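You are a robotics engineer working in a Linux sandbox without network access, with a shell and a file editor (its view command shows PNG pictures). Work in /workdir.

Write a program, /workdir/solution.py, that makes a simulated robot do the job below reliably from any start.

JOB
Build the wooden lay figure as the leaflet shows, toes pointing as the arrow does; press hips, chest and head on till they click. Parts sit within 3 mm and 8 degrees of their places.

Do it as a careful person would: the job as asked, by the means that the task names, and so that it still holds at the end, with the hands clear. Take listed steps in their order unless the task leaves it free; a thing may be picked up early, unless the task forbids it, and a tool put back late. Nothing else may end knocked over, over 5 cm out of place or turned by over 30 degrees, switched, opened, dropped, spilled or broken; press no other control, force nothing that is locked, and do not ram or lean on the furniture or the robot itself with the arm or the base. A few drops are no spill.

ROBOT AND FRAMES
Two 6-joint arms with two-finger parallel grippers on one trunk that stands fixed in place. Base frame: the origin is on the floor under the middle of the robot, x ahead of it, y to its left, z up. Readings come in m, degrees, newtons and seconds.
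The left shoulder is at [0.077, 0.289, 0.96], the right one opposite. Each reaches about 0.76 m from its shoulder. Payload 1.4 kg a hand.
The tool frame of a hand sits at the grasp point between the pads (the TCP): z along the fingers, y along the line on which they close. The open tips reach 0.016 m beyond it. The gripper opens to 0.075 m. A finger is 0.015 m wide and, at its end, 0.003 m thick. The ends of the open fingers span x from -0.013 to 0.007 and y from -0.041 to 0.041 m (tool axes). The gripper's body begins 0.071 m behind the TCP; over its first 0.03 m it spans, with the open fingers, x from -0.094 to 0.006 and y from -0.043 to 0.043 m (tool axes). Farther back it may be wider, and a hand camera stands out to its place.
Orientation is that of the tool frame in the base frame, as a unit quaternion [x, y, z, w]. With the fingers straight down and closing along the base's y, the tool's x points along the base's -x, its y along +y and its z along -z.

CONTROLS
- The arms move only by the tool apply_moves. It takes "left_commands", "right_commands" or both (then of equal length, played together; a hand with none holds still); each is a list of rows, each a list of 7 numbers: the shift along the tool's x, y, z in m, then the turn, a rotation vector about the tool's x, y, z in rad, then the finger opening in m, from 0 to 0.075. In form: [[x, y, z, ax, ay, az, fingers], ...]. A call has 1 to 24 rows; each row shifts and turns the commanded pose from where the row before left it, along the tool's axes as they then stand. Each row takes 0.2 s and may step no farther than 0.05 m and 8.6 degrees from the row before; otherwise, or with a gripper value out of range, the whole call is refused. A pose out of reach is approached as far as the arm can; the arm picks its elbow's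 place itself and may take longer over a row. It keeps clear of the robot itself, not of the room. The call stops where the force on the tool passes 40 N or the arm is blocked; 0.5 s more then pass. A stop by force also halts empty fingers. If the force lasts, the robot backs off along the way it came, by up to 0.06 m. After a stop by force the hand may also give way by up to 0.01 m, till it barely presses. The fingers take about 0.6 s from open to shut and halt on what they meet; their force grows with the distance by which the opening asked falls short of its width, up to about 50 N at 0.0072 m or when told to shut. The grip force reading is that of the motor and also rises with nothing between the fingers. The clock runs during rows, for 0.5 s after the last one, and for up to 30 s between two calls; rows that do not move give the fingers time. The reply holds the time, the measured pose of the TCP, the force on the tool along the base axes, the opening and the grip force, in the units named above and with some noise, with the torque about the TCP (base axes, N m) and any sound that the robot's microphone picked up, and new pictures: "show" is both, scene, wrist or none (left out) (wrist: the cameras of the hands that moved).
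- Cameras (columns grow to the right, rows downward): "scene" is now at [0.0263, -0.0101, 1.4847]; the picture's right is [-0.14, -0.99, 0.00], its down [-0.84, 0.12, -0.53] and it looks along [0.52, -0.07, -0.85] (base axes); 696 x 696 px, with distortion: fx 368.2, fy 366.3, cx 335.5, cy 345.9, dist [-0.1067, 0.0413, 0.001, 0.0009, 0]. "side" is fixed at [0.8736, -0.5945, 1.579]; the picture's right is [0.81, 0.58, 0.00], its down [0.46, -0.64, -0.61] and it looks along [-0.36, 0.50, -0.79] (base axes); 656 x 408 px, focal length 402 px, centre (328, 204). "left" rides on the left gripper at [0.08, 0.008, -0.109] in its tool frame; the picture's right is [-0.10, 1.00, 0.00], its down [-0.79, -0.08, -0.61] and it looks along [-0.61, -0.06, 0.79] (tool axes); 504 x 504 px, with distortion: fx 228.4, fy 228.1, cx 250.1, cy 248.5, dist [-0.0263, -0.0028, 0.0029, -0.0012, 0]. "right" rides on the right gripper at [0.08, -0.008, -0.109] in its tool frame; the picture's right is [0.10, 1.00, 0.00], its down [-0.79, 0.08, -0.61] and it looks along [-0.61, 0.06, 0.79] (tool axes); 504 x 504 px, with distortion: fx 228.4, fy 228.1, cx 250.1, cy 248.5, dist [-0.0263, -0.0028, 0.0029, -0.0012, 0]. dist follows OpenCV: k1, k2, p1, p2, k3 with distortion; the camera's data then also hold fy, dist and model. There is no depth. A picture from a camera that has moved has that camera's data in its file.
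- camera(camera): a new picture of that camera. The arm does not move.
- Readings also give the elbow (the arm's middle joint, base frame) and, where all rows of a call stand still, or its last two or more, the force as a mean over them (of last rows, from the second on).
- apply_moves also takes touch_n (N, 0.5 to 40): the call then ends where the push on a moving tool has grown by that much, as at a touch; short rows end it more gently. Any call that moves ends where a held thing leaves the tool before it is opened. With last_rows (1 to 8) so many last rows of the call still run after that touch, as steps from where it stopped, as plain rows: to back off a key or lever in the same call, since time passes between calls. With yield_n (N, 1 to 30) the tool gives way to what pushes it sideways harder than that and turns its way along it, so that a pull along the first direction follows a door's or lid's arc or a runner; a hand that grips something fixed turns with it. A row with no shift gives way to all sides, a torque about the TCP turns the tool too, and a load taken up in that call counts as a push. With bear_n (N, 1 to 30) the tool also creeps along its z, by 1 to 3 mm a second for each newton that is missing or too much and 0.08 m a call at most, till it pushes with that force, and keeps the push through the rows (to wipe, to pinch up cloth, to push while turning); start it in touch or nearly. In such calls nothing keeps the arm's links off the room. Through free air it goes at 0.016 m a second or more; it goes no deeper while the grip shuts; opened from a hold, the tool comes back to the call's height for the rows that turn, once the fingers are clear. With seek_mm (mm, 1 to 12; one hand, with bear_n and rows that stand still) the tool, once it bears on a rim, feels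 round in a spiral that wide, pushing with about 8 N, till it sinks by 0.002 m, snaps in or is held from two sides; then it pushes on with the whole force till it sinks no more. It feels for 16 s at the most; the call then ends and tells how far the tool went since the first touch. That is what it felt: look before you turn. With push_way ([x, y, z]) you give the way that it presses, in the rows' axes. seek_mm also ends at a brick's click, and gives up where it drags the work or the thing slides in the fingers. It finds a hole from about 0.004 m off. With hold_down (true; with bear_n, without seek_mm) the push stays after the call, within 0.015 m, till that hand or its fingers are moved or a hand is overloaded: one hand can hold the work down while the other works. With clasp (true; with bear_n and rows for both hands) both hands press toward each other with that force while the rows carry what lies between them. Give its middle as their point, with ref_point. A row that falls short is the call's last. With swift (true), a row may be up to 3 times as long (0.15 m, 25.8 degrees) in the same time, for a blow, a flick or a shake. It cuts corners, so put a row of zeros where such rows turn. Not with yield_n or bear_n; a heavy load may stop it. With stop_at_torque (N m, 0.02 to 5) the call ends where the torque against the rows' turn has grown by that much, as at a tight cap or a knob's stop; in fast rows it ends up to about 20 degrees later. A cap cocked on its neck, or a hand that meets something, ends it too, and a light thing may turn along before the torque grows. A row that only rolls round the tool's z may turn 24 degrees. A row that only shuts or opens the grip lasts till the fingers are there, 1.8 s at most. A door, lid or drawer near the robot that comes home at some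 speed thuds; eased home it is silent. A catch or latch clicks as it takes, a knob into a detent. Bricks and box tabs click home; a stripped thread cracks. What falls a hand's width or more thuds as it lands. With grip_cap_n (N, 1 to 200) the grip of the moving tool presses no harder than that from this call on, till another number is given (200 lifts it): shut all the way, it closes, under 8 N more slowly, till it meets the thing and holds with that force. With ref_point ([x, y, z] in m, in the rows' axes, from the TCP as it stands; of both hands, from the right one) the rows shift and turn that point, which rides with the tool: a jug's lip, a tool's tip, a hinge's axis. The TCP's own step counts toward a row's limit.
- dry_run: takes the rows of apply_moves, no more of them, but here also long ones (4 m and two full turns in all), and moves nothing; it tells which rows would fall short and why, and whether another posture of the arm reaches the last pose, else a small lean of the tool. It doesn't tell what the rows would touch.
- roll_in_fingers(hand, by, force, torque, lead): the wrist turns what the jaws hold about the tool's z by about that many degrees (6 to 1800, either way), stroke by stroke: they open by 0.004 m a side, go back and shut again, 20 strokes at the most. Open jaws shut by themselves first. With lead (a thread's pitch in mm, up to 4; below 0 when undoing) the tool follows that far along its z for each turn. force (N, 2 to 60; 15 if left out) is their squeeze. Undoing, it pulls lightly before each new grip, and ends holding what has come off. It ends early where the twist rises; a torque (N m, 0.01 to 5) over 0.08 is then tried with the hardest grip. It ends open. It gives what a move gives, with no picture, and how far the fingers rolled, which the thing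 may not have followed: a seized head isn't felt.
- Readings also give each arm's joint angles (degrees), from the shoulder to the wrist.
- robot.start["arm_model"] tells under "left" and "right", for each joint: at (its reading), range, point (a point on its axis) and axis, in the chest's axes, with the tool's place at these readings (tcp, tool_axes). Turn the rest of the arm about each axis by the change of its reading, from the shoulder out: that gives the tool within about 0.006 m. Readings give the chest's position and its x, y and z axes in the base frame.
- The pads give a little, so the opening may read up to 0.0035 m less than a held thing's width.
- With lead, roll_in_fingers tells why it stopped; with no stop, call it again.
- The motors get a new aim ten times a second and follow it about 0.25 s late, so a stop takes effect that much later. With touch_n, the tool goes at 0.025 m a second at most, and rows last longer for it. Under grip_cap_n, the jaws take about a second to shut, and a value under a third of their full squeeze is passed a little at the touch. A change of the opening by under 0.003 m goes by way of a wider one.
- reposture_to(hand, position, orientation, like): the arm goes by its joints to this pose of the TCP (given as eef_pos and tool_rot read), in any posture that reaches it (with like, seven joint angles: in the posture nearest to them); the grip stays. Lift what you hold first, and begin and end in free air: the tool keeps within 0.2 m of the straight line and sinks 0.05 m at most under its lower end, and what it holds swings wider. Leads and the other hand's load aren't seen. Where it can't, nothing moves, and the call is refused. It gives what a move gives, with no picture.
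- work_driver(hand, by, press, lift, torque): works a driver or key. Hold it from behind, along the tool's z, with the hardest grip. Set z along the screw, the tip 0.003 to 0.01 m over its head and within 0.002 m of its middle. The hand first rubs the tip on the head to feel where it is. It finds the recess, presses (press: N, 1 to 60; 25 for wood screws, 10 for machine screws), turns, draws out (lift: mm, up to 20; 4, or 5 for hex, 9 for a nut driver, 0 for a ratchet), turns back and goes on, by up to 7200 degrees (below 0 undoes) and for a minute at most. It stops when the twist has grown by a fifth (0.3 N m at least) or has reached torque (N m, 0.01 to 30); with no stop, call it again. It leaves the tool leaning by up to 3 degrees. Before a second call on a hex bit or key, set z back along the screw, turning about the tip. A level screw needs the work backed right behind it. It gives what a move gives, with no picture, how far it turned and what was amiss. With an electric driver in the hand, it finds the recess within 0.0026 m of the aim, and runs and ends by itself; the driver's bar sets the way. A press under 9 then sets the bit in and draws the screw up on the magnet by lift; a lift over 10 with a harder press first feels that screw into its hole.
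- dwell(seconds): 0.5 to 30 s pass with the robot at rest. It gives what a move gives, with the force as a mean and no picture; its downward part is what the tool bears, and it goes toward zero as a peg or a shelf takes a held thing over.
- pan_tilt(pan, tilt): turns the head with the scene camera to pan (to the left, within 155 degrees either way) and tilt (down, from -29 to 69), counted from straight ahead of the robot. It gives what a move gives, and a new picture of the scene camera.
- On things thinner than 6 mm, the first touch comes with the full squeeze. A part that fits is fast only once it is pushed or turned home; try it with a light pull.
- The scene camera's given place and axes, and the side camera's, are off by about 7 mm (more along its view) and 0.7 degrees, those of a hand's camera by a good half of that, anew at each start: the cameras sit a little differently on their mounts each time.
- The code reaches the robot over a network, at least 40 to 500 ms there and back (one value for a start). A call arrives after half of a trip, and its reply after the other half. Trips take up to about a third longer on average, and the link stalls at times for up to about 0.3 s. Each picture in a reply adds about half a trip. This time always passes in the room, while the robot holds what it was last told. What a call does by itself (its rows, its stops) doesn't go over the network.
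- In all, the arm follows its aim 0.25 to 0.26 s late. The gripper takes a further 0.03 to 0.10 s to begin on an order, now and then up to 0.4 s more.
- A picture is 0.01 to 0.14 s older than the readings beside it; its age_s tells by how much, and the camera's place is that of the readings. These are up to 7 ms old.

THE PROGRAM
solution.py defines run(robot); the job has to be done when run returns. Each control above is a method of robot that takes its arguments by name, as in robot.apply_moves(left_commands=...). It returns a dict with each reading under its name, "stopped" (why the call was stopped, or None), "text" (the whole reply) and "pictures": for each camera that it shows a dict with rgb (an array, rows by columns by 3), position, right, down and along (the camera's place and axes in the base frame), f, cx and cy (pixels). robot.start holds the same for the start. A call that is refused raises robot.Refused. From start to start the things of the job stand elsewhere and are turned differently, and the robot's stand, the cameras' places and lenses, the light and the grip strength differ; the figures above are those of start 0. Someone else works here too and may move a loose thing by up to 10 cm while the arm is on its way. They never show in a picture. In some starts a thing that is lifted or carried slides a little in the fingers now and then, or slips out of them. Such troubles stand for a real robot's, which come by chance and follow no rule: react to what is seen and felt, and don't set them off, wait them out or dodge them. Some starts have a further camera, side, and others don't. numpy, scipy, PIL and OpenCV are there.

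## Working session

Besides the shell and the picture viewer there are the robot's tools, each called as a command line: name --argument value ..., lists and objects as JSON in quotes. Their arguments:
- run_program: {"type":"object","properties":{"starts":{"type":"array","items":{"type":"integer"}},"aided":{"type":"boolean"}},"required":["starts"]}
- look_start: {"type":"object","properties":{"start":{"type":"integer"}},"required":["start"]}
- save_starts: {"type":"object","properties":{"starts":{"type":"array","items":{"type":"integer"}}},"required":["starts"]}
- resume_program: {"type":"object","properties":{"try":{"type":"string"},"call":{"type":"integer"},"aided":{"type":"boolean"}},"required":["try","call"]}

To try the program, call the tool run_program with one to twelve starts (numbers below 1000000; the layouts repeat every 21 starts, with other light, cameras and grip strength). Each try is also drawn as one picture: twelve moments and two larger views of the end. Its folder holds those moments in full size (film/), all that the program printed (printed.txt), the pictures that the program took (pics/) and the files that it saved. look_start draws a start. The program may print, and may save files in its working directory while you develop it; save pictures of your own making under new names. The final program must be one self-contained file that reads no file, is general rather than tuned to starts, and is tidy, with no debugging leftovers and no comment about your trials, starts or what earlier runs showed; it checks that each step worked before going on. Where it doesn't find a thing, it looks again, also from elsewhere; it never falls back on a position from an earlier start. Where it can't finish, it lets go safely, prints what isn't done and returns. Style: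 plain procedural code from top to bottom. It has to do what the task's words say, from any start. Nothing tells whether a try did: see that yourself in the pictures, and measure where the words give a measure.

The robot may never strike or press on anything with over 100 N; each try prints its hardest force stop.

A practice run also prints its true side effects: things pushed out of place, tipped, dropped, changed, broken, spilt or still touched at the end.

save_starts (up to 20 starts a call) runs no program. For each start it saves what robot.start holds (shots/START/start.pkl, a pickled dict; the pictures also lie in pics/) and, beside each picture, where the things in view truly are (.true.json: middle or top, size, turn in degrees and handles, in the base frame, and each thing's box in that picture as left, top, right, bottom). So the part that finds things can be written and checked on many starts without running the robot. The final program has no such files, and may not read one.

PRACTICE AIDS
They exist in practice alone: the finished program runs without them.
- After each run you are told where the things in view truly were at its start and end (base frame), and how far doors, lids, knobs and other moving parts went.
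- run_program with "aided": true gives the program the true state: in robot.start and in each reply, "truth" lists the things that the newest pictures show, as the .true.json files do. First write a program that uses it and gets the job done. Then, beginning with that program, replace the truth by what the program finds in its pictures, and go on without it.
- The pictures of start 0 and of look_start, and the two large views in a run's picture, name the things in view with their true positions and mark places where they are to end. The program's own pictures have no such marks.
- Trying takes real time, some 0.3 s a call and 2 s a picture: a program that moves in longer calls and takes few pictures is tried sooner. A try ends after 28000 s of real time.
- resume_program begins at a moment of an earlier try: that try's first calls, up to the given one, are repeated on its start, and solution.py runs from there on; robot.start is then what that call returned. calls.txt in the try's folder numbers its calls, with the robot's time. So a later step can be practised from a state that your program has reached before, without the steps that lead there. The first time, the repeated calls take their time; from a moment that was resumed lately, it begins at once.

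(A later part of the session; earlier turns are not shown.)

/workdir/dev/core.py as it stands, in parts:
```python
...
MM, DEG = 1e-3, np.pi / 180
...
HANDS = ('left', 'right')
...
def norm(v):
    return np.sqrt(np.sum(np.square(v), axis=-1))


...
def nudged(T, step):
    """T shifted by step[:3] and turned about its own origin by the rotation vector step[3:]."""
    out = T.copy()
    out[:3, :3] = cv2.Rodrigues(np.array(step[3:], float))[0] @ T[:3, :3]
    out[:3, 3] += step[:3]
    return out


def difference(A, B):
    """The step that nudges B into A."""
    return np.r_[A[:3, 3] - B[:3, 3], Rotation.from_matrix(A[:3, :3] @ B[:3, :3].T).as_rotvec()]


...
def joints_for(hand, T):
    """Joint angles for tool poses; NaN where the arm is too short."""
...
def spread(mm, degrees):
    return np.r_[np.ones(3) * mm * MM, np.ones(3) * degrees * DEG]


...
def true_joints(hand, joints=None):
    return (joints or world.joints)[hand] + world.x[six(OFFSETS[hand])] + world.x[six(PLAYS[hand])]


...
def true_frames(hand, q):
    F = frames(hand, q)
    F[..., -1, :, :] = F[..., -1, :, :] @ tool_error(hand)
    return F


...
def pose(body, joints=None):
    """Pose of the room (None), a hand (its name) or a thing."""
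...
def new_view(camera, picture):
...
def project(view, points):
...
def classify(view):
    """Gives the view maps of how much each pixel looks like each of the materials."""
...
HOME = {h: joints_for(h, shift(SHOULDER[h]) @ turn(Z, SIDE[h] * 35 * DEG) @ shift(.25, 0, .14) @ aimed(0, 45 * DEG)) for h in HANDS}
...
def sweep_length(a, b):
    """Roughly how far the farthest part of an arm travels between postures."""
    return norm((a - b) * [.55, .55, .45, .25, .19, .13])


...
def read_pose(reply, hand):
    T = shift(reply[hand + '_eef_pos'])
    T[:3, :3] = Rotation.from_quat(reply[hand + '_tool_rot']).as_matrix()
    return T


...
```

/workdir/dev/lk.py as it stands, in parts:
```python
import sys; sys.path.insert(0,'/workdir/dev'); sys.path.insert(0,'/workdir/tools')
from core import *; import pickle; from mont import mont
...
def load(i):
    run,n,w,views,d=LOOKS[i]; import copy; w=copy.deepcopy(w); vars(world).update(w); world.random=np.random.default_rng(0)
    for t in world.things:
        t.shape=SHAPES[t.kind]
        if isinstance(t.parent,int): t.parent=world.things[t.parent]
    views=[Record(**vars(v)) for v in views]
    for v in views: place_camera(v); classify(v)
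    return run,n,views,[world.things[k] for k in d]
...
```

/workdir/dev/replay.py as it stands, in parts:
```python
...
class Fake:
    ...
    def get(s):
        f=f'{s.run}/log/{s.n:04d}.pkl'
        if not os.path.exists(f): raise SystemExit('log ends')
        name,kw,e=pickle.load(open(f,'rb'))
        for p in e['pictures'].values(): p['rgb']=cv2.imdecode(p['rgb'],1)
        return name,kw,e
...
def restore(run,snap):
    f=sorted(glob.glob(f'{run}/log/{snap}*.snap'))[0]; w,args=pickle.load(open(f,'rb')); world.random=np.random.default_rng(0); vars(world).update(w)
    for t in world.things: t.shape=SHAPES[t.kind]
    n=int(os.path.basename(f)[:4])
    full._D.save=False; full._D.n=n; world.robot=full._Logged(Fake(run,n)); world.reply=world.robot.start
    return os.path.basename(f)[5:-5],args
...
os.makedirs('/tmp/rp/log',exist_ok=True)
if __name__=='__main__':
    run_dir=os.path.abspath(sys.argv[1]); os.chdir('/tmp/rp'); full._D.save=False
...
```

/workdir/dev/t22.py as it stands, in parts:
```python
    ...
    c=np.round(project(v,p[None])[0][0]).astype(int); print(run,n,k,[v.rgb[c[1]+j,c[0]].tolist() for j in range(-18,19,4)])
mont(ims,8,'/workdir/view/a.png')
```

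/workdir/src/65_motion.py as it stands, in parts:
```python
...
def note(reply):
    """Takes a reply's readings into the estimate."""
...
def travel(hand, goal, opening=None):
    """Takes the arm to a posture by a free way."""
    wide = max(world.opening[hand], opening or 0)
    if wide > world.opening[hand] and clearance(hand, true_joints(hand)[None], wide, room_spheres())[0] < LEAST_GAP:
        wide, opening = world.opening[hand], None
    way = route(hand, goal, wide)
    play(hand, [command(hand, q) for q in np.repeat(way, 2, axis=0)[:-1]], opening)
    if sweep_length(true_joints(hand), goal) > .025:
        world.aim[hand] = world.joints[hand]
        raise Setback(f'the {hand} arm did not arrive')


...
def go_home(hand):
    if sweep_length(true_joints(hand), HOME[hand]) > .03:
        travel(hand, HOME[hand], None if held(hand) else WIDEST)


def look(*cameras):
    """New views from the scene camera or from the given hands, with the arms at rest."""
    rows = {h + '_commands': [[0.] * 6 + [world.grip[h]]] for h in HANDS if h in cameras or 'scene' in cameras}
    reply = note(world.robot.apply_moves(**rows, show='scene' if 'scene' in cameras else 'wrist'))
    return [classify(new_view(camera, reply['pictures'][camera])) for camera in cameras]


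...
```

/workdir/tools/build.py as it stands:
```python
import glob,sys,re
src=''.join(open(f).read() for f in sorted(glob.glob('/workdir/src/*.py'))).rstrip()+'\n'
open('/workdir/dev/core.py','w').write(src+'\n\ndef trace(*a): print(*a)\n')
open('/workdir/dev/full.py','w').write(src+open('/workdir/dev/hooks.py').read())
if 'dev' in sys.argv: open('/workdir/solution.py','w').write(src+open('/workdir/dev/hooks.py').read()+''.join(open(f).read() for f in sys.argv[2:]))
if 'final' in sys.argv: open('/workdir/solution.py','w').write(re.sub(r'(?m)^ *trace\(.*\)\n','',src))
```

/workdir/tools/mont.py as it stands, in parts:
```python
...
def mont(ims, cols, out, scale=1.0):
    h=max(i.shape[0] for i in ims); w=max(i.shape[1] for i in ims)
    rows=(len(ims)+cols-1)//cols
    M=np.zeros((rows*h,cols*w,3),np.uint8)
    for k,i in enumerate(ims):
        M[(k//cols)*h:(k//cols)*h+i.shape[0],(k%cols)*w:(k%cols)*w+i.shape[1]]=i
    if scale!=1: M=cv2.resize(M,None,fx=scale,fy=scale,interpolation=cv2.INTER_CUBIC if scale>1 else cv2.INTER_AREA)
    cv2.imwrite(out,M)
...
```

run_program --starts '[1,2,3,6,7,8,10,12,14,16]' --aided true

```text
start 1: the program ran to its end; ended at 163 s after 71 calls; force stops 0; side effects: none; picture: runs/011_start1/film.png
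truly, at the start (base frame, m): figure stand middle [0.575, -0.018, 0.82], turned -118.0 degrees; waist ball middle [0.43, -0.415, 0.746], turned -123.0 degrees; wooden foot middle [0.364, 0.337, 0.745], turned 2.0 degrees; wooden shin middle [0.574, 0.261, 0.763], turned -66.0 degrees; knee ball middle [0.566, 0.458, 0.738], turned -22.0 degrees; wooden thigh middle [0.566, 0.326, 0.766], turned -45.0 degrees; wooden upper arm middle [0.548, 0.119, 0.76], turned -164.0 degrees; wooden forearm middle [0.549, -0.16, 0.756], turned -51.0 degrees; wooden hand middle [0.357, -0.266, 0.753], turned -50.0 degrees; wooden foot middle [0.474, 0.161, 0.745], turned 123.0 degrees; wooden shin middle [0.379, 0.281, 0.763], turned 111.0 degrees; knee ball middle [0.446, 0.052, 0.746], turned -21.0 degrees; wooden thigh middle [0.609, 0.177, 0.766], turned -75.0 degrees; wooden upper arm middle [0.724, -0.326, 0.76], turned 118.0 degrees; wooden forearm middle [0.35, -0.112, 0.756], turned 35.0 degrees; wooden hand middle [0.672, -0.486, 0.745], turned -120.0 degrees
truly, at the end (base frame, m): figure stand middle [0.575, -0.018, 0.82], turned -118.0 degrees; waist ball middle [0.43, -0.415, 0.746], turned -123.0 degrees; wooden foot middle [0.364, 0.337, 0.745], turned 2.0 degrees; wooden shin middle [0.574, 0.261, 0.763], turned -66.0 degrees; knee ball middle [0.566, 0.458, 0.738], turned -22.0 degrees; wooden thigh middle [0.566, 0.326, 0.766], turned -45.0 degrees; wooden upper arm middle [0.548, 0.119, 0.76], turned -164.0 degrees; wooden forearm middle [0.549, -0.16, 0.756], turned -51.0 degrees; wooden hand middle [0.357, -0.266, 0.753], turned -50.0 degrees; wooden foot middle [0.474, 0.161, 0.745], turned 123.0 degrees; wooden shin middle [0.379, 0.281, 0.763],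 turned 111.0 degrees; knee ball middle [0.446, 0.052, 0.746], turned -21.0 degrees; wooden thigh middle [0.609, 0.177, 0.766], turned -75.0 degrees; wooden upper arm middle [0.724, -0.326, 0.76], turned 118.0 degrees; wooden forearm middle [0.35, -0.112, 0.756], turned 35.0 degrees; wooden hand middle [0.672, -0.486, 0.745], turned -120.0 degrees
[   0      0s cpu   1] survey
[  26     52s cpu  15] stand@[0.573, -0.028, 0.739] lean0 hips@[0.462, -0.258, 0.739] lean0 waist@[0.424, -0.426, 0.742] lean42 chest@[0.606, -0.412, 0.739] lean0 head@[0.684, -0.272, 0.739] lean0 foot LOST shin@[0.577, 0.251, 0.739] lean0 knee@[0.446, 0.044, 0.739] lean0 thigh@[0.57, 0.316, 0.739] lean0 upper arm@[0.717, -0.338, 0.739] lean0 forearm@[0.545, -0.169, 0.739] lean0 hand@[0.662, -0.496, 0.73] lean0 foot LOST shin@[0.383, 0.274, 0.739] lean0 knee@[0.574, 0.448, 0.73] lean0 thigh@[0.611, 0.166, 0.739] lean0 upper arm@[0.549, 0.11, 0.739] lean0 forearm@[0.347, -0.118, 0.739] lean0 hand@[0.482, 0.156, 0.741] lean82
[  26     52s cpu  15] left [-1.11 -0.04  0.51 -1.78  0.45  0.8 ] [ 1.08  0.27 -2.63]
[  26     52s cpu  15] right [-0.38 -0.    0.29  0.9   1.6  -3.08] [ 1.44  0.45 -1.03]
[  71    163s cpu  17] end; real 181 MB 210

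start 2: the program ran to its end; ended at 139 s after 71 calls; force stops 0; side effects: none; picture: runs/011_start2/film.png
truly, at the start (base frame, m): figure stand middle [0.514, 0.058, 0.82], turned 91.0 degrees; waist ball middle [0.436, -0.446, 0.746], turned -164.0 degrees; wooden foot middle [0.394, 0.12, 0.745], turned -19.0 degrees; wooden shin middle [0.56, -0.121, 0.763], turned 167.0 degrees; knee ball middle [0.647, 0.018, 0.746], turned -37.0 degrees; wooden thigh middle [0.451, 0.373, 0.766], turned -96.0 degrees; wooden upper arm middle [0.42, 0.04, 0.76], turned -8.0 degrees; wooden forearm middle [0.424, -0.233, 0.756], turned 115.0 degrees; wooden hand middle [0.49, -0.269, 0.753], turned -87.0 degrees; wooden foot middle [0.562, 0.404, 0.738], turned 52.0 degrees; wooden shin middle [0.369, -0.088, 0.763], turned -92.0 degrees; knee ball middle [0.633, 0.185, 0.746], turned -139.0 degrees; wooden thigh middle [0.5, 0.345, 0.766], turned -166.0 degrees; wooden upper arm middle [0.549, -0.36, 0.76], turned 122.0 degrees; wooden forearm middle [0.592, -0.39, 0.756], turned -147.0 degrees; wooden hand middle [0.508, -0.349, 0.753], turned -103.0 degrees
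truly, at the end (base frame, m): figure stand middle [0.514, 0.058, 0.82], turned 91.0 degrees; waist ball middle [0.436, -0.446, 0.746], turned -164.0 degrees; wooden foot middle [0.394, 0.12, 0.745], turned -19.0 degrees; wooden shin middle [0.56, -0.121, 0.763], turned 167.0 degrees; knee ball middle [0.647, 0.018, 0.746], turned -37.0 degrees; wooden thigh middle [0.451, 0.373, 0.766], turned -96.0 degrees; wooden upper arm middle [0.42, 0.04, 0.76], turned -8.0 degrees; wooden forearm middle [0.424, -0.233, 0.756], turned 115.0 degrees; wooden hand middle [0.49, -0.269, 0.753], turned -87.0 degrees; wooden foot middle [0.562, 0.404, 0.738], turned 52.0 degrees; wooden shin middle [0.369, -0.088, 0.763], turned -92.0 degrees; knee ball middle [0.633, 0.185, 0.746], turned -139.0 degrees; wooden thigh middle [0.5, 0.345, 0.766], turned -166.0 degrees; wooden upper arm middle [0.549, -0.36, 0.76], turned 122.0 degrees; wooden forearm middle [0.592, -0.39, 0.756], turned -147.0 degrees; wooden hand middle [0.508, -0.349, 0.753], turned -103.0 degrees
[   0      0s cpu   1] survey
[  26     43s cpu  16] stand@[0.499, 0.053, 0.739] lean0 hips@[0.369, -0.35, 0.752] lean89 waist@[0.417, -0.454, 0.743] lean46 chest@[0.693, -0.247, 0.739] lean0 head@[0.492, -0.495, 0.73] lean0 foot@[0.383, 0.124, 0.739] lean0 shin@[0.543, -0.126, 0.739] lean0 knee@[0.622, 0.172, 0.746] lean89 thigh@[0.487, 0.339, 0.739] lean0 upper arm@[0.53, -0.365, 0.739] lean0 forearm@[0.573, -0.396, 0.739] lean0 hand@[0.489, -0.354, 0.739] lean0 foot LOST shin@[0.353, -0.092, 0.739] lean0 knee@[0.631, 0.012, 0.739] lean0 thigh@[0.439, 0.368, 0.739] lean0 upper arm@[0.405, 0.036, 0.739] lean0 forearm@[0.568, 0.398, 0.738] lean91 hand@[0.407, -0.237, 0.739] lean0
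[  26     43s cpu  16] left [-0.59 -0.34  1.02  1.99  0.4   0.97] [ 2.2  -0.27 -1.35]
[  26     43s cpu  16] right [ 0.13  1.49 -0.84  5.36  1.97 -0.89] [ 1.9   0.23 -0.78]
[  71    139s cpu  18] end; real 178 MB 209

start 3: the program ran to its end; ended at 169 s after 71 calls; force stops 0; side effects: none; picture: runs/011_start3/film.png
truly, at the start (base frame, m): figure stand middle [0.382, 0.083, 0.82], turned 122.0 degrees; waist ball middle [0.471, -0.385, 0.737], turned -104.0 degrees; wooden foot middle [0.414, 0.261, 0.745], turned 38.0 degrees; wooden shin middle [0.342, 0.338, 0.763], turned 146.0 degrees; knee ball middle [0.515, 0.175, 0.746], turned -32.0 degrees; wooden thigh middle [0.332, 0.434, 0.766], turned -179.0 degrees; wooden upper arm middle [0.477, -0.272, 0.76], turned 81.0 degrees; wooden forearm middle [0.608, 0.072, 0.756], turned 152.0 degrees; wooden hand middle [0.401, -0.193, 0.753], turned -153.0 degrees; wooden foot middle [0.385, -0.048, 0.745], turned -98.0 degrees; wooden shin middle [0.643, 0.026, 0.763], turned -112.0 degrees; knee ball middle [0.618, 0.193, 0.746], turned -89.0 degrees; wooden thigh middle [0.55, 0.41, 0.766], turned 49.0 degrees; wooden upper arm middle [0.324, -0.214, 0.76], turned -150.0 degrees; wooden forearm middle [0.581, 0.025, 0.756], turned -139.0 degrees; wooden hand middle [0.589, -0.323, 0.753], turned -57.0 degrees
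truly, at the end (base frame, m): figure stand middle [0.382, 0.083, 0.82], turned 122.0 degrees; waist ball middle [0.471, -0.385, 0.737], turned -104.0 degrees; wooden foot middle [0.414, 0.261, 0.745], turned 38.0 degrees; wooden shin middle [0.342, 0.338, 0.763], turned 146.0 degrees; knee ball middle [0.515, 0.175, 0.746], turned -32.0 degrees; wooden thigh middle [0.332, 0.434, 0.766], turned -179.0 degrees; wooden upper arm middle [0.477, -0.272, 0.76], turned 81.0 degrees; wooden forearm middle [0.608, 0.072, 0.756], turned 152.0 degrees; wooden hand middle [0.401, -0.193, 0.753], turned -153.0 degrees; wooden foot middle [0.385, -0.048, 0.745], turned -98.0 degrees; wooden shin middle [0.643, 0.026, 0.763], turned -112.0 degrees; knee ball middle [0.618, 0.193, 0.746], turned -89.0 degrees; wooden thigh middle [0.55, 0.41, 0.766], turned 49.0 degrees; wooden upper arm middle [0.324, -0.214, 0.76], turned -150.0 degrees; wooden forearm middle [0.581, 0.025, 0.756], turned -139.0 degrees; wooden hand middle [0.589, -0.323, 0.753], turned -57.0 degrees
[   0      0s cpu   1] survey
[  26     55s cpu  14] stand@[0.369, 0.078, 0.739] lean0 hips@[0.355, -0.373, 0.744] lean88 waist@[0.45, -0.381, 0.739] lean91 chest@[0.369, -0.135, 0.739] lean0 head@[0.311, -0.053, 0.739] lean0 foot@[0.397, 0.264, 0.739] lean0 shin@[0.63, 0.021, 0.739] lean0 knee@[0.501, 0.177, 0.746] lean90 thigh@[0.322, 0.431, 0.739] lean0 upper arm@[0.462, -0.276, 0.739] lean0 forearm@[0.595, 0.067, 0.739] lean0 hand@[0.362, -0.053, 0.743] lean84 foot LOST shin@[0.331, 0.334, 0.739] lean0 knee@[0.606, 0.187, 0.739] lean0 thigh@[0.54, 0.405, 0.739] lean0 upper arm@[0.31, -0.217, 0.739] lean0 forearm@[0.568, 0.019, 0.739] lean0 hand@[0.386, -0.197, 0.739] lean0
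[  26     55s cpu  14] left [-1.11 -0.15  0.79  1.73 -1.34 -0.96] [ 1.03  0.3  -1.27]
[  26     55s cpu  14] right [0.52 0.24 0.92 2.88 3.34 1.02] [ 0.41  0.36 -1.55]
[  71    169s cpu  16] end; real 196 MB 209

start 6: the program ran to its end; ended at 157 s after 71 calls; force stops 0; side effects: none; picture: runs/011_start6/film.png
truly, at the start (base frame, m): figure stand middle [0.558, -0.068, 0.82], turned 162.0 degrees; waist ball middle [0.647, -0.532, 0.746], turned -32.0 degrees; wooden foot middle [0.385, -0.038, 0.745], turned 140.0 degrees; wooden shin middle [0.385, -0.22, 0.763], turned -125.0 degrees; knee ball middle [0.419, 0.228, 0.746], turned -2.0 degrees; wooden thigh middle [0.517, 0.077, 0.766], turned -39.0 degrees; wooden upper arm middle [0.401, -0.139, 0.76], turned -21.0 degrees; wooden forearm middle [0.498, -0.456, 0.756], turned -111.0 degrees; wooden hand middle [0.441, -0.54, 0.753], turned 59.0 degrees; wooden foot middle [0.398, 0.146, 0.745], turned -155.0 degrees; wooden shin middle [0.566, 0.068, 0.763], turned 169.0 degrees; knee ball middle [0.363, 0.099, 0.746], turned -110.0 degrees; wooden thigh middle [0.445, 0.273, 0.766], turned -54.0 degrees; wooden upper arm middle [0.447, -0.586, 0.751], turned 173.0 degrees; wooden forearm middle [0.677, -0.474, 0.756], turned -54.0 degrees; wooden hand middle [0.634, -0.256, 0.753], turned 158.0 degrees
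truly, at the end (base frame, m): figure stand middle [0.558, -0.068, 0.82], turned 162.0 degrees; waist ball middle [0.647, -0.532, 0.746], turned -32.0 degrees; wooden foot middle [0.385, -0.038, 0.745], turned 140.0 degrees; wooden shin middle [0.385, -0.22, 0.763], turned -125.0 degrees; knee ball middle [0.419, 0.228, 0.746], turned -2.0 degrees; wooden thigh middle [0.517, 0.077, 0.766], turned -39.0 degrees; wooden upper arm middle [0.401, -0.139, 0.76], turned -21.0 degrees; wooden forearm middle [0.498, -0.456, 0.756], turned -111.0 degrees; wooden hand middle [0.441, -0.54, 0.753], turned 59.0 degrees; wooden foot middle [0.398, 0.146, 0.745], turned -155.0 degrees; wooden shin middle [0.566, 0.068, 0.763], turned 169.0 degrees; knee ball middle [0.363, 0.099, 0.746], turned -110.0 degrees; wooden thigh middle [0.445, 0.273, 0.766], turned -54.0 degrees; wooden upper arm middle [0.447, -0.586, 0.751], turned 173.0 degrees; wooden forearm middle [0.677, -0.474, 0.756], turned -54.0 degrees; wooden hand middle [0.634, -0.256, 0.753], turned 158.0 degrees
[   0      0s cpu   1] survey
[  26     50s cpu  17] stand@[0.565, -0.065, 0.739] lean0 hips@[0.567, -0.38, 0.739] lean0 waist@[0.66, -0.53, 0.741] lean37 chest@[0.7, -0.378, 0.739] lean0 head@[0.551, -0.481, 0.739] lean0 foot@[0.386, -0.044, 0.739] lean0 shin@[0.394, -0.218, 0.739] lean0 knee@[0.362, 0.098, 0.747] lean94 thigh@[0.523, 0.08, 0.739] lean0 upper arm@[0.409, -0.137, 0.739] lean0 forearm@[0.509, -0.453, 0.739] lean0 hand@[0.642, -0.252, 0.739] lean0 foot@[0.408, 0.139, 0.739] lean0 shin@[0.572, 0.071, 0.739] lean0 knee@[0.418, 0.226, 0.747] lean90 thigh@[0.449, 0.274, 0.739] lean0 upper arm@[0.458, -0.584, 0.73] lean0 forearm@[0.687, -0.47, 0.739] lean0 hand@[0.452, -0.538, 0.739] lean0
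[  26     50s cpu  17] left [ 0.11  0.04  0.03 -1.1  -0.35  1.12] [ 0.42 -0.27 -0.49]
[  26     50s cpu  17] right [ 0.31 -0.94  0.58 -2.39  0.36 -0.6 ] [0.78 1.61 1.56]
[  71    156s cpu  18] end; real 188 MB 208

start 7: the program ran to its end; ended at 139 s after 71 calls; force stops 0; side effects: none; picture: runs/011_start7/film.png
truly, at the start (base frame, m): figure stand middle [0.507, 0.035, 0.82], turned 57.0 degrees; waist ball middle [0.332, 0.095, 0.746], turned 135.0 degrees; wooden foot middle [0.365, 0.011, 0.745], turned 136.0 degrees; wooden shin middle [0.516, 0.219, 0.763], turned 141.0 degrees; knee ball middle [0.451, 0.264, 0.746], turned 29.0 degrees; wooden thigh middle [0.589, 0.191, 0.766], turned 168.0 degrees; wooden upper arm middle [0.378, 0.072, 0.76], turned 89.0 degrees; wooden forearm middle [0.34, -0.212, 0.756], turned -135.0 degrees; wooden hand middle [0.557, -0.408, 0.745], turned -132.0 degrees; wooden foot middle [0.314, 0.327, 0.745], turned -13.0 degrees; wooden shin middle [0.57, 0.316, 0.763], turned -28.0 degrees; knee ball middle [0.491, 0.466, 0.737], turned -51.0 degrees; wooden thigh middle [0.437, 0.206, 0.766], turned -93.0 degrees; wooden upper arm middle [0.47, -0.216, 0.76], turned 94.0 degrees; wooden forearm middle [0.638, -0.298, 0.756], turned -4.0 degrees; wooden hand middle [0.533, -0.141, 0.753], turned 54.0 degrees
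truly, at the end (base frame, m): figure stand middle [0.507, 0.035, 0.82], turned 57.0 degrees; waist ball middle [0.332, 0.095, 0.746], turned 135.0 degrees; wooden foot middle [0.365, 0.011, 0.745], turned 136.0 degrees; wooden shin middle [0.516, 0.219, 0.763], turned 141.0 degrees; knee ball middle [0.451, 0.264, 0.746], turned 29.0 degrees; wooden thigh middle [0.589, 0.191, 0.766], turned 168.0 degrees; wooden upper arm middle [0.378, 0.072, 0.76], turned 89.0 degrees; wooden forearm middle [0.34, -0.212, 0.756], turned -135.0 degrees; wooden hand middle [0.557, -0.408, 0.745], turned -132.0 degrees; wooden foot middle [0.314, 0.327, 0.745], turned -13.0 degrees; wooden shin middle [0.57, 0.316, 0.763], turned -28.0 degrees; knee ball middle [0.491, 0.466, 0.737], turned -51.0 degrees; wooden thigh middle [0.437, 0.206, 0.766], turned -93.0 degrees; wooden upper arm middle [0.47, -0.216, 0.76], turned 94.0 degrees; wooden forearm middle [0.638, -0.298, 0.756], turned -4.0 degrees; wooden hand middle [0.533, -0.141, 0.753], turned 54.0 degrees
[   0      0s cpu   1] survey
[  26     46s cpu  14] stand@[0.501, 0.042, 0.739] lean0 hips@[0.342, -0.067, 0.739] lean0 waist@[0.325, 0.1, 0.74] lean0 chest@[0.604, -0.077, 0.739] lean0 head@[0.323, -0.254, 0.739] lean0 foot@[0.354, 0.01, 0.739] lean0 shin@[0.507, 0.226, 0.739] lean0 knee@[0.479, 0.472, 0.73] lean0 thigh@[0.581, 0.199, 0.739] lean0 upper arm@[0.372, 0.077, 0.739] lean0 forearm@[0.636, -0.289, 0.739] lean0 hand@[0.529, -0.134, 0.739] lean0 foot LOST shin@[0.56, 0.324, 0.739] lean0 knee@[0.442, 0.27, 0.739] lean0 thigh@[0.429, 0.212, 0.739] lean0 upper arm@[0.467, -0.21, 0.739] lean0 forearm@[0.337, -0.207, 0.739] lean0 hand@[0.557, -0.4, 0.73] lean0
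[  26     46s cpu  14] left [ 1.2   0.33  0.62  1.77  0.42 -0.97] [ 0.53  0.15 -2.61]
[  26     46s cpu  14] right [ 1.16 -0.68  1.09 -0.61  1.17  2.31] [0.71 0.07 0.03]
[  71    139s cpu  15] end; real 167 MB 210

start 8: the program ran to its end; ended at 42 s after 24 calls; force stops 0; side effects: none; picture: runs/011_start8/film.png
truly, at the start (base frame, m): figure stand middle [0.656, 0.095, 0.82], turned -93.0 degrees; waist ball middle [0.636, -0.192, 0.746], turned 34.0 degrees; wooden foot middle [0.531, 0.348, 0.745], turned -23.0 degrees; wooden shin middle [0.487, 0.243, 0.763], turned 8.0 degrees; knee ball middle [0.415, 0.261, 0.746], turned -138.0 degrees; wooden thigh middle [0.447, 0.326, 0.766], turned 45.0 degrees; wooden upper arm middle [0.701, -0.25, 0.76], turned -118.0 degrees; wooden forearm middle [0.759, -0.118, 0.756], turned -89.0 degrees; wooden hand middle [0.558, -0.41, 0.753], turned 120.0 degrees; wooden foot middle [0.544, -0.045, 0.745], turned 132.0 degrees; wooden shin middle [0.423, -0.113, 0.763], turned 135.0 degrees; knee ball middle [0.48, 0.032, 0.746], turned 2.0 degrees; wooden thigh middle [0.49, -0.008, 0.766], turned -72.0 degrees; wooden upper arm middle [0.463, -0.507, 0.751], turned 180.0 degrees; wooden forearm middle [0.687, -0.2, 0.756], turned 130.0 degrees; wooden hand middle [0.511, -0.419, 0.753], turned 152.0 degrees
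truly, at the end (base frame, m): figure stand middle [0.656, 0.095, 0.82], turned -93.0 degrees; waist ball middle [0.636, -0.192, 0.746], turned 34.0 degrees; wooden foot middle [0.531, 0.348, 0.745], turned -23.0 degrees; wooden shin middle [0.487, 0.243, 0.763], turned 8.0 degrees; knee ball middle [0.415, 0.261, 0.746], turned -138.0 degrees; wooden thigh middle [0.447, 0.326, 0.766], turned 45.0 degrees; wooden upper arm middle [0.701, -0.25, 0.76], turned -118.0 degrees; wooden forearm middle [0.759, -0.118, 0.756], turned -89.0 degrees; wooden hand middle [0.558, -0.41, 0.753], turned 120.0 degrees; wooden foot middle [0.544, -0.045, 0.745], turned 132.0 degrees; wooden shin middle [0.423, -0.113, 0.763], turned 135.0 degrees; knee ball middle [0.48, 0.032, 0.746], turned 2.0 degrees; wooden thigh middle [0.49, -0.008, 0.766], turned -72.0 degrees; wooden upper arm middle [0.463, -0.507, 0.751], turned 180.0 degrees; wooden forearm middle [0.687, -0.2, 0.756], turned 130.0 degrees; wooden hand middle [0.511, -0.419, 0.753], turned 152.0 degrees
[   0      0s cpu   1] survey
[  24     42s cpu   2]   SETBACK the left arm did not arrive
Traceback (most recent call last):
  File "solution.py", line 1613, in run
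    try: _run(_Logged(robot))
         ~~~~^^^^^^^^^^^^^^^^
  File "solution.py", line 1538, in run
    survey()
    ~~~~~~^^
  File "solution.py", line 1609, in survey
    _survey(); trace(*[_say(t) if t.state != 'lost' else t.kind + ' LOST' for t in world.things])
    ~~~~~~~^^
  File "solution.py", line 1589, in g
    try: return f(*a, **k)
                ~^^^^^^^^^
  File "solution.py", line 1335, in survey
    views += [look_down(hand, apply(T, np.array([x, y, 0])), swing * DEG, dip * DEG, .3) for x, y, swing, dip in places]
              ~~~~~~~~~^^^^^^^^^^^^^^^^^^^^^^^^^^^^^^^^^^^^^^^^^^^^^^^^^^^^^^^^^^^^^^^^^
  File "solution.py", line 1309, in look_down
    travel(hand, viewpoint(hand, target, lambda d, r: 5 * norm(d - wish) + 12 * abs(r - distance), spheres), WIDEST)
    ~~~~~~^^^^^^^^^^^^^^^^^^^^^^^^^^^^^^^^^^^^^^^^^^^^^^^^^^^^^^^^^^^^^^^^^^^^^^^^^^^^^^^^^^^^^^^^^^^^^^^^^^^^^^^^^^
  File "solution.py", line 1083, in travel
    raise Setback(f'the {hand} arm did not arrive')
<run_path>.Setback: the left arm did not arrive
[  24     42s cpu   2] end; real 49 MB 152

start 10: the program ran to its end; ended at 163 s after 70 calls; force stops 0; side effects: none; picture: runs/011_start10/film.png
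truly, at the start (base frame, m): figure stand middle [0.419, -0.057, 0.82], turned -133.0 degrees; waist ball middle [0.407, -0.51, 0.74], turned 68.0 degrees; wooden foot middle [0.579, -0.049, 0.745], turned -50.0 degrees; wooden shin middle [0.611, -0.114, 0.763], turned -31.0 degrees; knee ball middle [0.497, 0.119, 0.746], turned 149.0 degrees; wooden thigh middle [0.439, 0.199, 0.766], turned -127.0 degrees; wooden upper arm middle [0.502, 0.068, 0.76], turned -170.0 degrees; wooden forearm middle [0.497, -0.344, 0.756], turned -162.0 degrees; wooden hand middle [0.63, -0.212, 0.753], turned -144.0 degrees; wooden foot middle [0.555, 0.027, 0.745], turned -163.0 degrees; wooden shin middle [0.618, 0.212, 0.763], turned -95.0 degrees; knee ball middle [0.506, 0.325, 0.746], turned 180.0 degrees; wooden thigh middle [0.542, 0.194, 0.766], turned 162.0 degrees; wooden upper arm middle [0.627, -0.176, 0.76], turned 119.0 degrees; wooden forearm middle [0.381, -0.46, 0.756], turned -3.0 degrees; wooden hand middle [0.476, -0.507, 0.745], turned -153.0 degrees
truly, at the end (base frame, m): figure stand middle [0.419, -0.057, 0.82], turned -133.0 degrees; waist ball middle [0.407, -0.51, 0.74], turned 68.0 degrees; wooden foot middle [0.579, -0.049, 0.745], turned -50.0 degrees; wooden shin middle [0.611, -0.114, 0.763], turned -31.0 degrees; knee ball middle [0.497, 0.119, 0.746], turned 149.0 degrees; wooden thigh middle [0.439, 0.199, 0.766], turned -127.0 degrees; wooden upper arm middle [0.502, 0.068, 0.76], turned -170.0 degrees; wooden forearm middle [0.497, -0.344, 0.756], turned -162.0 degrees; wooden hand middle [0.63, -0.212, 0.753], turned -144.0 degrees; wooden foot middle [0.555, 0.027, 0.745], turned -163.0 degrees; wooden shin middle [0.618, 0.212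, 0.763], turned -95.0 degrees; knee ball middle [0.506, 0.325, 0.746], turned 180.0 degrees; wooden thigh middle [0.542, 0.194, 0.766], turned 162.0 degrees; wooden upper arm middle [0.627, -0.176, 0.76], turned 119.0 degrees; wooden forearm middle [0.381, -0.46, 0.756], turned -3.0 degrees; wooden hand middle [0.476, -0.507, 0.745], turned -153.0 degrees
[   0      0s cpu   1] survey
[  26     55s cpu  16] stand@[0.423, -0.056, 0.739] lean0 hips@[0.418, -0.217, 0.753] lean94 waist@[0.409, -0.501, 0.739] lean70 chest@[0.64, -0.412, 0.739] lean0 head@[0.49, -0.276, 0.739] lean0 foot@[0.589, -0.042, 0.739] lean0 shin@[0.614, -0.113, 0.739] lean0 knee@[0.504, 0.114, 0.746] lean86 thigh@[0.545, 0.195, 0.739] lean0 upper arm@[0.63, -0.175, 0.739] lean0 forearm@[0.5, -0.342, 0.739] lean0 hand@[0.633, -0.211, 0.739] lean0 foot LOST shin@[0.621, 0.213, 0.739] lean0 knee@[0.51, 0.333, 0.747] lean90 thigh@[0.443, 0.2, 0.739] lean0 upper arm@[0.506, 0.069, 0.739] lean0 forearm@[0.385, -0.458, 0.739] lean0 hand@[0.55, 0.031, 0.747] lean94
[  26     55s cpu  16] left [-0.47  0.52 -0.2  -0.64 -1.35  0.69] [ 0.58  0.23 -2.19]
[  26     55s cpu  16] right [-0.18 -0.92  1.18 -1.96 -0.88 -1.43] [ 0.18  0.88 -0.48]
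[  60    143s cpu  18] the left arm did not arrive
[  70    163s cpu  18] end; real 183 MB 209

start 12: the program ran to its end; ended at 167 s after 71 calls; force stops 0; side effects: none; picture: runs/011_start12/film.png
truly, at the start (base frame, m): figure stand middle [0.407, 0.089, 0.82], turned 41.0 degrees; waist ball middle [0.542, -0.007, 0.746], turned -73.0 degrees; wooden foot middle [0.515, 0.369, 0.745], turned -157.0 degrees; wooden shin middle [0.43, 0.459, 0.763], turned 109.0 degrees; knee ball middle [0.529, 0.156, 0.746], turned 20.0 degrees; wooden thigh middle [0.497, 0.245, 0.766], turned -83.0 degrees; wooden upper arm middle [0.547, 0.069, 0.76], turned 103.0 degrees; wooden forearm middle [0.399, -0.371, 0.736], turned -2.0 degrees; wooden hand middle [0.679, -0.171, 0.753], turned 49.0 degrees; wooden foot middle [0.41, 0.369, 0.745], turned 29.0 degrees; wooden shin middle [0.33, 0.463, 0.763], turned -179.0 degrees; knee ball middle [0.372, 0.297, 0.746], turned -7.0 degrees; wooden thigh middle [0.46, 0.359, 0.766], turned 144.0 degrees; wooden upper arm middle [0.415, -0.243, 0.76], turned 75.0 degrees; wooden forearm middle [0.435, -0.377, 0.747], turned 164.0 degrees; wooden hand middle [0.521, -0.299, 0.753], turned -55.0 degrees
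truly, at the end (base frame, m): figure stand middle [0.407, 0.089, 0.82], turned 41.0 degrees; waist ball middle [0.542, -0.007, 0.746], turned -73.0 degrees; wooden foot middle [0.515, 0.369, 0.745], turned -157.0 degrees; wooden shin middle [0.43, 0.459, 0.763], turned 109.0 degrees; knee ball middle [0.529, 0.156, 0.746], turned 20.0 degrees; wooden thigh middle [0.497, 0.245, 0.766], turned -83.0 degrees; wooden upper arm middle [0.547, 0.069, 0.76], turned 103.0 degrees; wooden forearm middle [0.399, -0.371, 0.736], turned -2.0 degrees; wooden hand middle [0.679, -0.171, 0.753], turned 49.0 degrees; wooden foot middle [0.41, 0.369, 0.745], turned 29.0 degrees; wooden shin middle [0.33, 0.463, 0.763], turned -179.0 degrees; knee ball middle [0.372, 0.297, 0.746], turned -7.0 degrees; wooden thigh middle [0.46, 0.359, 0.766], turned 144.0 degrees; wooden upper arm middle [0.415, -0.243, 0.76], turned 75.0 degrees; wooden forearm middle [0.435, -0.377, 0.747], turned 164.0 degrees; wooden hand middle [0.521, -0.299, 0.753], turned -55.0 degrees
[   0      0s cpu   1] survey
[  26     54s cpu  15] stand@[0.422, 0.089, 0.739] lean0 hips@[0.329, -0.098, 0.739] lean0 waist@[0.557, -0.007, 0.739] lean0 chest@[0.643, -0.277, 0.739] lean0 head@[0.436, -0.304, 0.739] lean0 foot@[0.532, 0.361, 0.739] lean0 shin@[0.512, 0.245, 0.739] lean0 knee@[0.393, 0.301, 0.747] lean92 thigh@[0.475, 0.359, 0.739] lean0 upper arm@[0.43, -0.243, 0.739] lean0 forearm@[0.345, 0.466, 0.739] lean0 hand@[0.694, -0.171, 0.739] lean0 foot@[0.452, -0.387, 0.739] lean89 shin@[0.444, 0.459, 0.739] lean0 knee@[0.544, 0.156, 0.739] lean0 thigh LOST upper arm@[0.562, 0.069, 0.739] lean0 forearm@[0.415, 0.386, 0.744] lean90 hand@[0.536, -0.299, 0.739] lean0
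[  26     54s cpu  15] left [-0.57 -0.59  0.74 -4.39 -1.21  1.27] [ 0.26 -0.1  -2.39]
[  26     54s cpu  15] right [ 1.05  0.49 -0.22 -4.36  1.97 -2.4 ] [ 1.39 -0.43 -3.48]
[  71    166s cpu  17] end; real 190 MB 211

start 14: the program ran to its end; ended at 148 s after 71 calls; force stops 0; side effects: none; picture: runs/011_start14/film.png
truly, at the start (base frame, m): figure stand middle [0.509, -0.048, 0.82], turned 74.0 degrees; waist ball middle [0.574, -0.458, 0.741], turned 144.0 degrees; wooden foot middle [0.458, 0.065, 0.745], turned 124.0 degrees; wooden shin middle [0.525, 0.291, 0.763], turned 143.0 degrees; knee ball middle [0.309, -0.042, 0.746], turned -16.0 degrees; wooden thigh middle [0.595, 0.077, 0.766], turned -63.0 degrees; wooden upper arm middle [0.457, -0.459, 0.751], turned 8.0 degrees; wooden forearm middle [0.317, -0.175, 0.756], turned -63.0 degrees; wooden hand middle [0.594, -0.413, 0.753], turned 102.0 degrees; wooden foot middle [0.329, 0.138, 0.745], turned 46.0 degrees; wooden shin middle [0.357, 0.062, 0.763], turned 75.0 degrees; knee ball middle [0.553, 0.233, 0.746], turned 79.0 degrees; wooden thigh middle [0.556, 0.153, 0.766], turned -168.0 degrees; wooden upper arm middle [0.599, -0.154, 0.76], turned 53.0 degrees; wooden hand middle [0.54, -0.174, 0.753], turned -81.0 degrees; hip block middle [0.425, -0.167, 0.767], turned -3.0 degrees
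truly, at the end (base frame, m): figure stand middle [0.509, -0.048, 0.82], turned 74.0 degrees; waist ball middle [0.574, -0.458, 0.741], turned 144.0 degrees; wooden foot middle [0.37, 0.018, 0.745], turned 123.0 degrees; wooden shin middle [0.525, 0.291, 0.763], turned 143.0 degrees; knee ball middle [0.309, -0.042, 0.746], turned -16.0 degrees; wooden thigh middle [0.595, 0.077, 0.766], turned -63.0 degrees; wooden upper arm middle [0.457, -0.459, 0.751], turned 8.0 degrees; wooden forearm middle [0.317, -0.175, 0.756], turned -63.0 degrees; wooden hand middle [0.594, -0.413, 0.753], turned 102.0 degrees; wooden foot middle [0.329, 0.138, 0.745], turned 46.0 degrees; wooden shin middle [0.357, 0.062, 0.763], turned 75.0 degrees; knee ball middle [0.553, 0.233, 0.746], turned 79.0 degrees; wooden thigh middle [0.556, 0.153, 0.766], turned -168.0 degrees; wooden upper arm middle [0.599, -0.154, 0.76], turned 53.0 degrees; wooden forearm middle [0.518, -0.379, 0.756], turned 104.0 degrees; wooden hand middle [0.54, -0.174, 0.753], turned -81.0 degrees
[   0      0s cpu   1] survey
[  26     46s cpu  15] stand@[0.507, -0.045, 0.739] lean0 hips@[0.424, -0.151, 0.752] lean92 waist@[0.573, -0.45, 0.737] lean42 chest@[0.639, -0.275, 0.739] lean0 head@[0.528, -0.243, 0.739] lean0 foot@[0.322, 0.146, 0.739] lean0 shin@[0.524, 0.294, 0.739] lean0 knee@[0.306, -0.033, 0.746] lean91 thigh@[0.593, 0.08, 0.739] lean0 upper arm@[0.597, -0.151, 0.739] lean0 forearm@[0.517, -0.376, 0.739] lean0 hand@[0.538, -0.171, 0.739] lean0 foot@[0.45, 0.063, 0.739] lean0 shin@[0.356, 0.064, 0.739] lean0 knee@[0.544, 0.236, 0.747] lean94 thigh@[0.554, 0.156, 0.739] lean0 upper arm@[0.456, -0.457, 0.73] lean0 forearm@[0.316, -0.173, 0.739] lean0 hand@[0.593, -0.41, 0.739] lean0
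[  26     46s cpu  15] left [-0.17  0.15 -0.21  0.93 -1.4  -0.44] [ 1.9  -0.18 -0.39]
[  26     46s cpu  15] right [-0.14 -0.53  1.29 -0.78  0.21  5.89] [-1.21  0.62 -1.29]
[  71    148s cpu  17] end; real 180 MB 208

start 16: the program ran to its end; ended at 153 s after 71 calls; force stops 0; side effects: none; picture: runs/011_start16/film.png
truly, at the start (base frame, m): figure stand middle [0.443, 0.004, 0.82], turned -34.0 degrees; waist ball middle [0.504, -0.155, 0.746], turned -30.0 degrees; wooden foot middle [0.198, 0.12, 0.745], turned 152.0 degrees; wooden shin middle [0.473, 0.2, 0.763], turned 28.0 degrees; knee ball middle [0.527, 0.124, 0.746], turned 30.0 degrees; wooden thigh middle [0.224, 0.074, 0.766], turned -70.0 degrees; wooden upper arm middle [0.622, -0.195, 0.76], turned -114.0 degrees; wooden forearm middle [0.545, -0.036, 0.756], turned 71.0 degrees; wooden hand middle [0.49, -0.196, 0.753], turned 163.0 degrees; wooden foot middle [0.378, 0.095, 0.745], turned 98.0 degrees; wooden shin middle [0.389, 0.21, 0.763], turned 44.0 degrees; knee ball middle [0.572, 0.14, 0.746], turned -157.0 degrees; wooden thigh middle [0.301, 0.025, 0.766], turned 126.0 degrees; wooden upper arm middle [0.77, -0.111, 0.76], turned -57.0 degrees; wooden forearm middle [0.631, -0.274, 0.756], turned -39.0 degrees; wooden hand middle [0.566, -0.156, 0.753], turned 101.0 degrees
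truly, at the end (base frame, m): figure stand middle [0.443, 0.004, 0.82], turned -34.0 degrees; waist ball middle [0.504, -0.155, 0.746], turned -30.0 degrees; wooden foot middle [0.198, 0.12, 0.745], turned 152.0 degrees; wooden shin middle [0.473, 0.2, 0.763], turned 28.0 degrees; knee ball middle [0.527, 0.124, 0.746], turned 30.0 degrees; wooden thigh middle [0.224, 0.074, 0.766], turned -70.0 degrees; wooden upper arm middle [0.622, -0.195, 0.76], turned -114.0 degrees; wooden forearm middle [0.545, -0.036, 0.756], turned 71.0 degrees; wooden hand middle [0.49, -0.196, 0.753], turned 163.0 degrees; wooden foot middle [0.378, 0.095, 0.745], turned 98.0 degrees; wooden shin middle [0.389, 0.21, 0.763], turned 44.0 degrees; knee ball middle [0.572, 0.14, 0.746], turned -157.0 degrees; wooden thigh middle [0.301, 0.025, 0.766], turned 126.0 degrees; wooden upper arm middle [0.77, -0.111, 0.76], turned -57.0 degrees; wooden forearm middle [0.631, -0.274, 0.756], turned -39.0 degrees; wooden hand middle [0.566, -0.156, 0.753], turned 101.0 degrees
[   0      0s cpu   1] survey
[  26     51s cpu  16] stand@[0.447, 0.005, 0.739] lean0 hips@[0.605, -0.109, 0.739] lean0 waist@[0.511, -0.153, 0.741] lean23 chest@[0.72, 0.019, 0.739] lean0 head@[0.806, -0.206, 0.739] lean0 foot@[0.373, 0.094, 0.739] lean0 shin@[0.475, 0.201, 0.739] lean0 knee@[0.522, 0.124, 0.746] lean91 thigh@[0.227, 0.073, 0.739] lean0 upper arm@[0.775, -0.106, 0.739] lean0 forearm@[0.39, 0.209, 0.739] lean0 hand@[0.637, -0.27, 0.739] lean0 foot LOST shin@[0.304, 0.025, 0.739] lean0 knee@[0.575, 0.142, 0.739] lean0 thigh LOST upper arm@[0.628, -0.191, 0.739] lean0 forearm@[0.549, -0.033, 0.739] lean0 hand@[0.571, -0.153, 0.739] lean0
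[  26     51s cpu  16] left [ 1.09  0.56 -1.01  1.88 -0.03  0.96] [-2.44 -2.77  4.64]
[  26     51s cpu  16] right [ 1.05 -0.88  0.37 -2.11  1.38 -0.18] [-3.29  4.35 14.11]
[  71    153s cpu  18] end; real 185 MB 212
```

```bash
cd /workdir/dev && cat > t27.py <<'E'
import sys; sys.path.insert(0,'/workdir/dev')
from core import *; import pickle,glob
np.set_printoptions(precision=2,suppress=True,linewidth=200)
RUN,N=sys.argv[1],int(sys.argv[2])
fs=sorted(glob.glob(f'/workdir/runs/{RUN}/log/*.pkl')); _,_,e=pickle.load(open(fs[0],'rb')); aim={h:read_pose(e,h) for h in HANDS}
for n,f in enumerate(fs[1:N+1],1):
    name,kw,e=pickle.load(open(f,'rb'))
    for h in HANDS:
        rows=kw.get(h+'_commands')
        if not rows: continue
        for r in rows:
            aim[h]=aim[h]@nudged(np.eye(4),np.array(r[:6]))
            if n==N: print('   ',joints_for(h,aim[h])/DEG,aim[h][:3,3])
        if n>=N-1: print(n,h,'cmd',joints_for(h,aim[h])/DEG,'got',joints_for(h,read_pose(e,h))/DEG,e[h+'_joint angles'],e[h+'_contact_force'],[l for l in e['text'].split('\n') if ':' not in l[:45] or 'short' in l])
        if e['stopped']: aim[h]=read_pose(e,h)
E
python t27.py 011_start8 24; python t27.py 011_start10 60
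```

```text
23 left cmd [-23.17  21.77  87.91  37.59  13.94  20.77] got [-23.18  22.33  87.4   37.92  13.64  20.71] [23.2, 22.3, 0.0, 87.5, 37.8, 76.5, -20.7] [1.1, -1.3, -0.5] ["left joints allow a turn about the tool's z of: [100.0, -140.0]"]
    [-26.4   28.09  77.37  41.63  13.41  19.92] [0.49 0.06 0.96]
    [-29.62  34.42  66.82  45.66  12.87  19.08] [0.5  0.02 0.97]
    [-32.85  40.75  56.28  49.69  12.34  18.24] [ 0.5  -0.01  0.97]
    [-36.08  47.08  45.74  53.73  11.8   17.39] [ 0.5  -0.05  0.96]
    [-39.31  53.41  35.2   57.76  11.27  16.55] [ 0.49 -0.08  0.96]
    [-42.54  59.73  24.66  61.79  10.73  15.7 ] [ 0.48 -0.11  0.95]
24 left cmd [-42.54  59.73  24.66  61.79  10.73  15.7 ] got [-42.53  61.61  20.53  63.63  10.85  15.66] [42.5, 62.1, 0.0, 19.5, 64.2, 79.1, -15.6] [2.3, -3.9, 0.0] ["left joints allow a turn about the tool's z of: [100.0, -130.0]"]
59 right cmd [-34.82 -29.79 106.24  59.95   0.88   1.43] got [-34.65 -29.36 105.63  59.81   1.02   1.38] [-34.6, -29.5, 0.0, 105.7, 59.8, 91.1, 1.4] [0.1, 0.9, -0.9] ["right joints allow a turn about the tool's z of: [120.0, -130.0]"]
    [ 31.39 -25.48 103.55  58.4    0.46   1.43] [0.29 0.44 1.1 ]
    [ 27.79 -20.25  99.69  58.81   0.92   2.87] [0.31 0.43 1.1 ]
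    [ 24.18 -15.01  95.82  59.22   1.37   4.3 ] [0.34 0.42 1.1 ]
    [20.57 -9.78 91.96 59.63  1.83  5.74] [0.36 0.41 1.1 ]
    [16.97 -4.55 88.09 60.05  2.29  7.17] [0.39 0.4  1.09]
    [13.36  0.68 84.23 60.46  2.75  8.61] [0.41 0.38 1.08]
    [ 9.76  5.91 80.36 60.87  3.21 10.04] [0.44 0.36 1.07]
    [ 6.15 11.14 76.5  61.28  3.67 11.47] [0.46 0.34 1.06]
    [ 2.54 16.37 72.63 61.69  4.12 12.91] [0.48 0.32 1.05]
    [-1.06 21.61 68.77 62.1   4.58 14.34] [0.5  0.29 1.03]
    [-4.67 26.84 64.9  62.51  5.04 15.78] [0.51 0.26 1.01]
    [-8.28 32.07 61.04 62.92  5.5  17.21] [0.52 0.23 0.99]
    [-11.88  37.3   57.17  63.34   5.96  18.65] [0.53 0.2  0.97]
    [-15.49  42.53  53.31  63.75   6.41  20.08] [0.53 0.16 0.95]
    [-19.1   47.76  49.44  64.16   6.87  21.51] [0.54 0.13 0.92]
    [-22.7   52.99  45.57  64.57   7.33  22.95] [0.53 0.1  0.9 ]
    [-26.31  58.22  41.71  64.98   7.79  24.38] [0.52 0.07 0.87]
    [-29.92  63.46  37.84  65.39   8.25  25.82] [0.51 0.03 0.84]
60 left cmd [-29.92  63.46  37.84  65.39   8.25  25.82] got [-30.02  64.89  34.69  66.73   8.02  25.56] [30.1, 64.9, 0.0, 34.6, 66.8, 82.0, -25.6] [-8.2, 5.7, -0.7] ["left joints allow a turn about the tool's z of: [90.0, -150.0]"]
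```

```bash
cd /workdir && python - <<'E'
def sub(f,a,b):
    s=open(f).read(); assert s.count(a)==1,(f,a,s.count(a)); open(f,'w').write(s.replace(a,b))
sub('src/65_motion.py',"if sweep_length(true_joints(hand), goal) > .025:","if norm(difference(pose(hand), true_frames(hand, goal)[-1]) / spread(25, 10)) > 1:")
sub('src/65_motion.py',"if sweep_length(true_joints(hand), HOME[hand]) > .03:","if sweep_length(true_joints(hand), HOME[hand]) > .04:")
E
python tools/build.py; cd dev; cat > cu.py <<'E'
import sys; sys.path.insert(0,'/workdir/dev'); sys.path.insert(0,'/workdir/tools')
from replay import *; from mont import mont
KIND={'figure stand':'stand','waist ball':'waist','wooden foot':'foot','wooden shin':'shin','knee ball':'knee','wooden thigh':'thigh','wooden upper arm':'upper arm','wooden forearm':'forearm','wooden hand':'hand','hip block':'hips'}
def getview(run,n):
    name,kw,e=Fake(run,n).get(); note(e); cam=[c for c in e['pictures']][0]; return classify(new_view(cam,e['pictures'][cam]))
def closeups(run):
    run='/workdir/runs/'+run; _,L=restore(run,'*end'[0:0]+'0*end'); out=[]
    for name,c,n in L:
        if not out or out[-1][1] is not c and norm(out[-1][1]-c)>0: out.append((KIND[name],c,[]))
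        out[-1][2].append(n)
    return run,out
def zoom(v,point,r=40,k=4,gamma=.6,marks=(),text='',img=None):
    c=np.round(project(v,point[None])[0][0]).astype(int); src=v.rgb[...,::-1] if img is None else np.dstack([img]*3)
    im=cv2.copyMakeBorder(src,200,200,200,200,0)[c[1]+200-r:c[1]+200+r,c[0]+200-r:c[0]+200+r]
    im=cv2.resize(np.uint8(255*(im/255.)**gamma),None,fx=k,fy=k,interpolation=cv2.INTER_CUBIC)
    for px,col in marks:
        for p in np.round(((np.asarray(px).reshape(-1,2)-c+r+.5)*k-.5)*16).astype(np.int32): cv2.circle(im,(int(p[0]),int(p[1])),14,col,-1,cv2.LINE_AA,4)
    im=(im[::-1,::-1] if v.camera!='scene' else im).copy(); cv2.putText(im,text,(3,14),0,.45,(0,255,255),1); return im
if __name__=='__main__':
    ims=[]
    for s,kinds in[(1,'knee waist foot'),(2,'foot knee'),(10,'waist knee hand'),(12,'forearm'),(14,'waist hips'),(3,'waist'),(7,'knee')]:
        run,L=closeups(f'011_start{s}')
        for kind,c,ns in L:
            if kind in kinds.split():
                for n in ns:
                    v=getview(run,n); ims.append(zoom(v,c,48,2,text=f'{s} {kind} {norm(v.T[:3,3]-c):.2f}'))
    mont(ims,10,'/workdir/view/a.png')
E
python cu.py
```

```text
(no output)
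```

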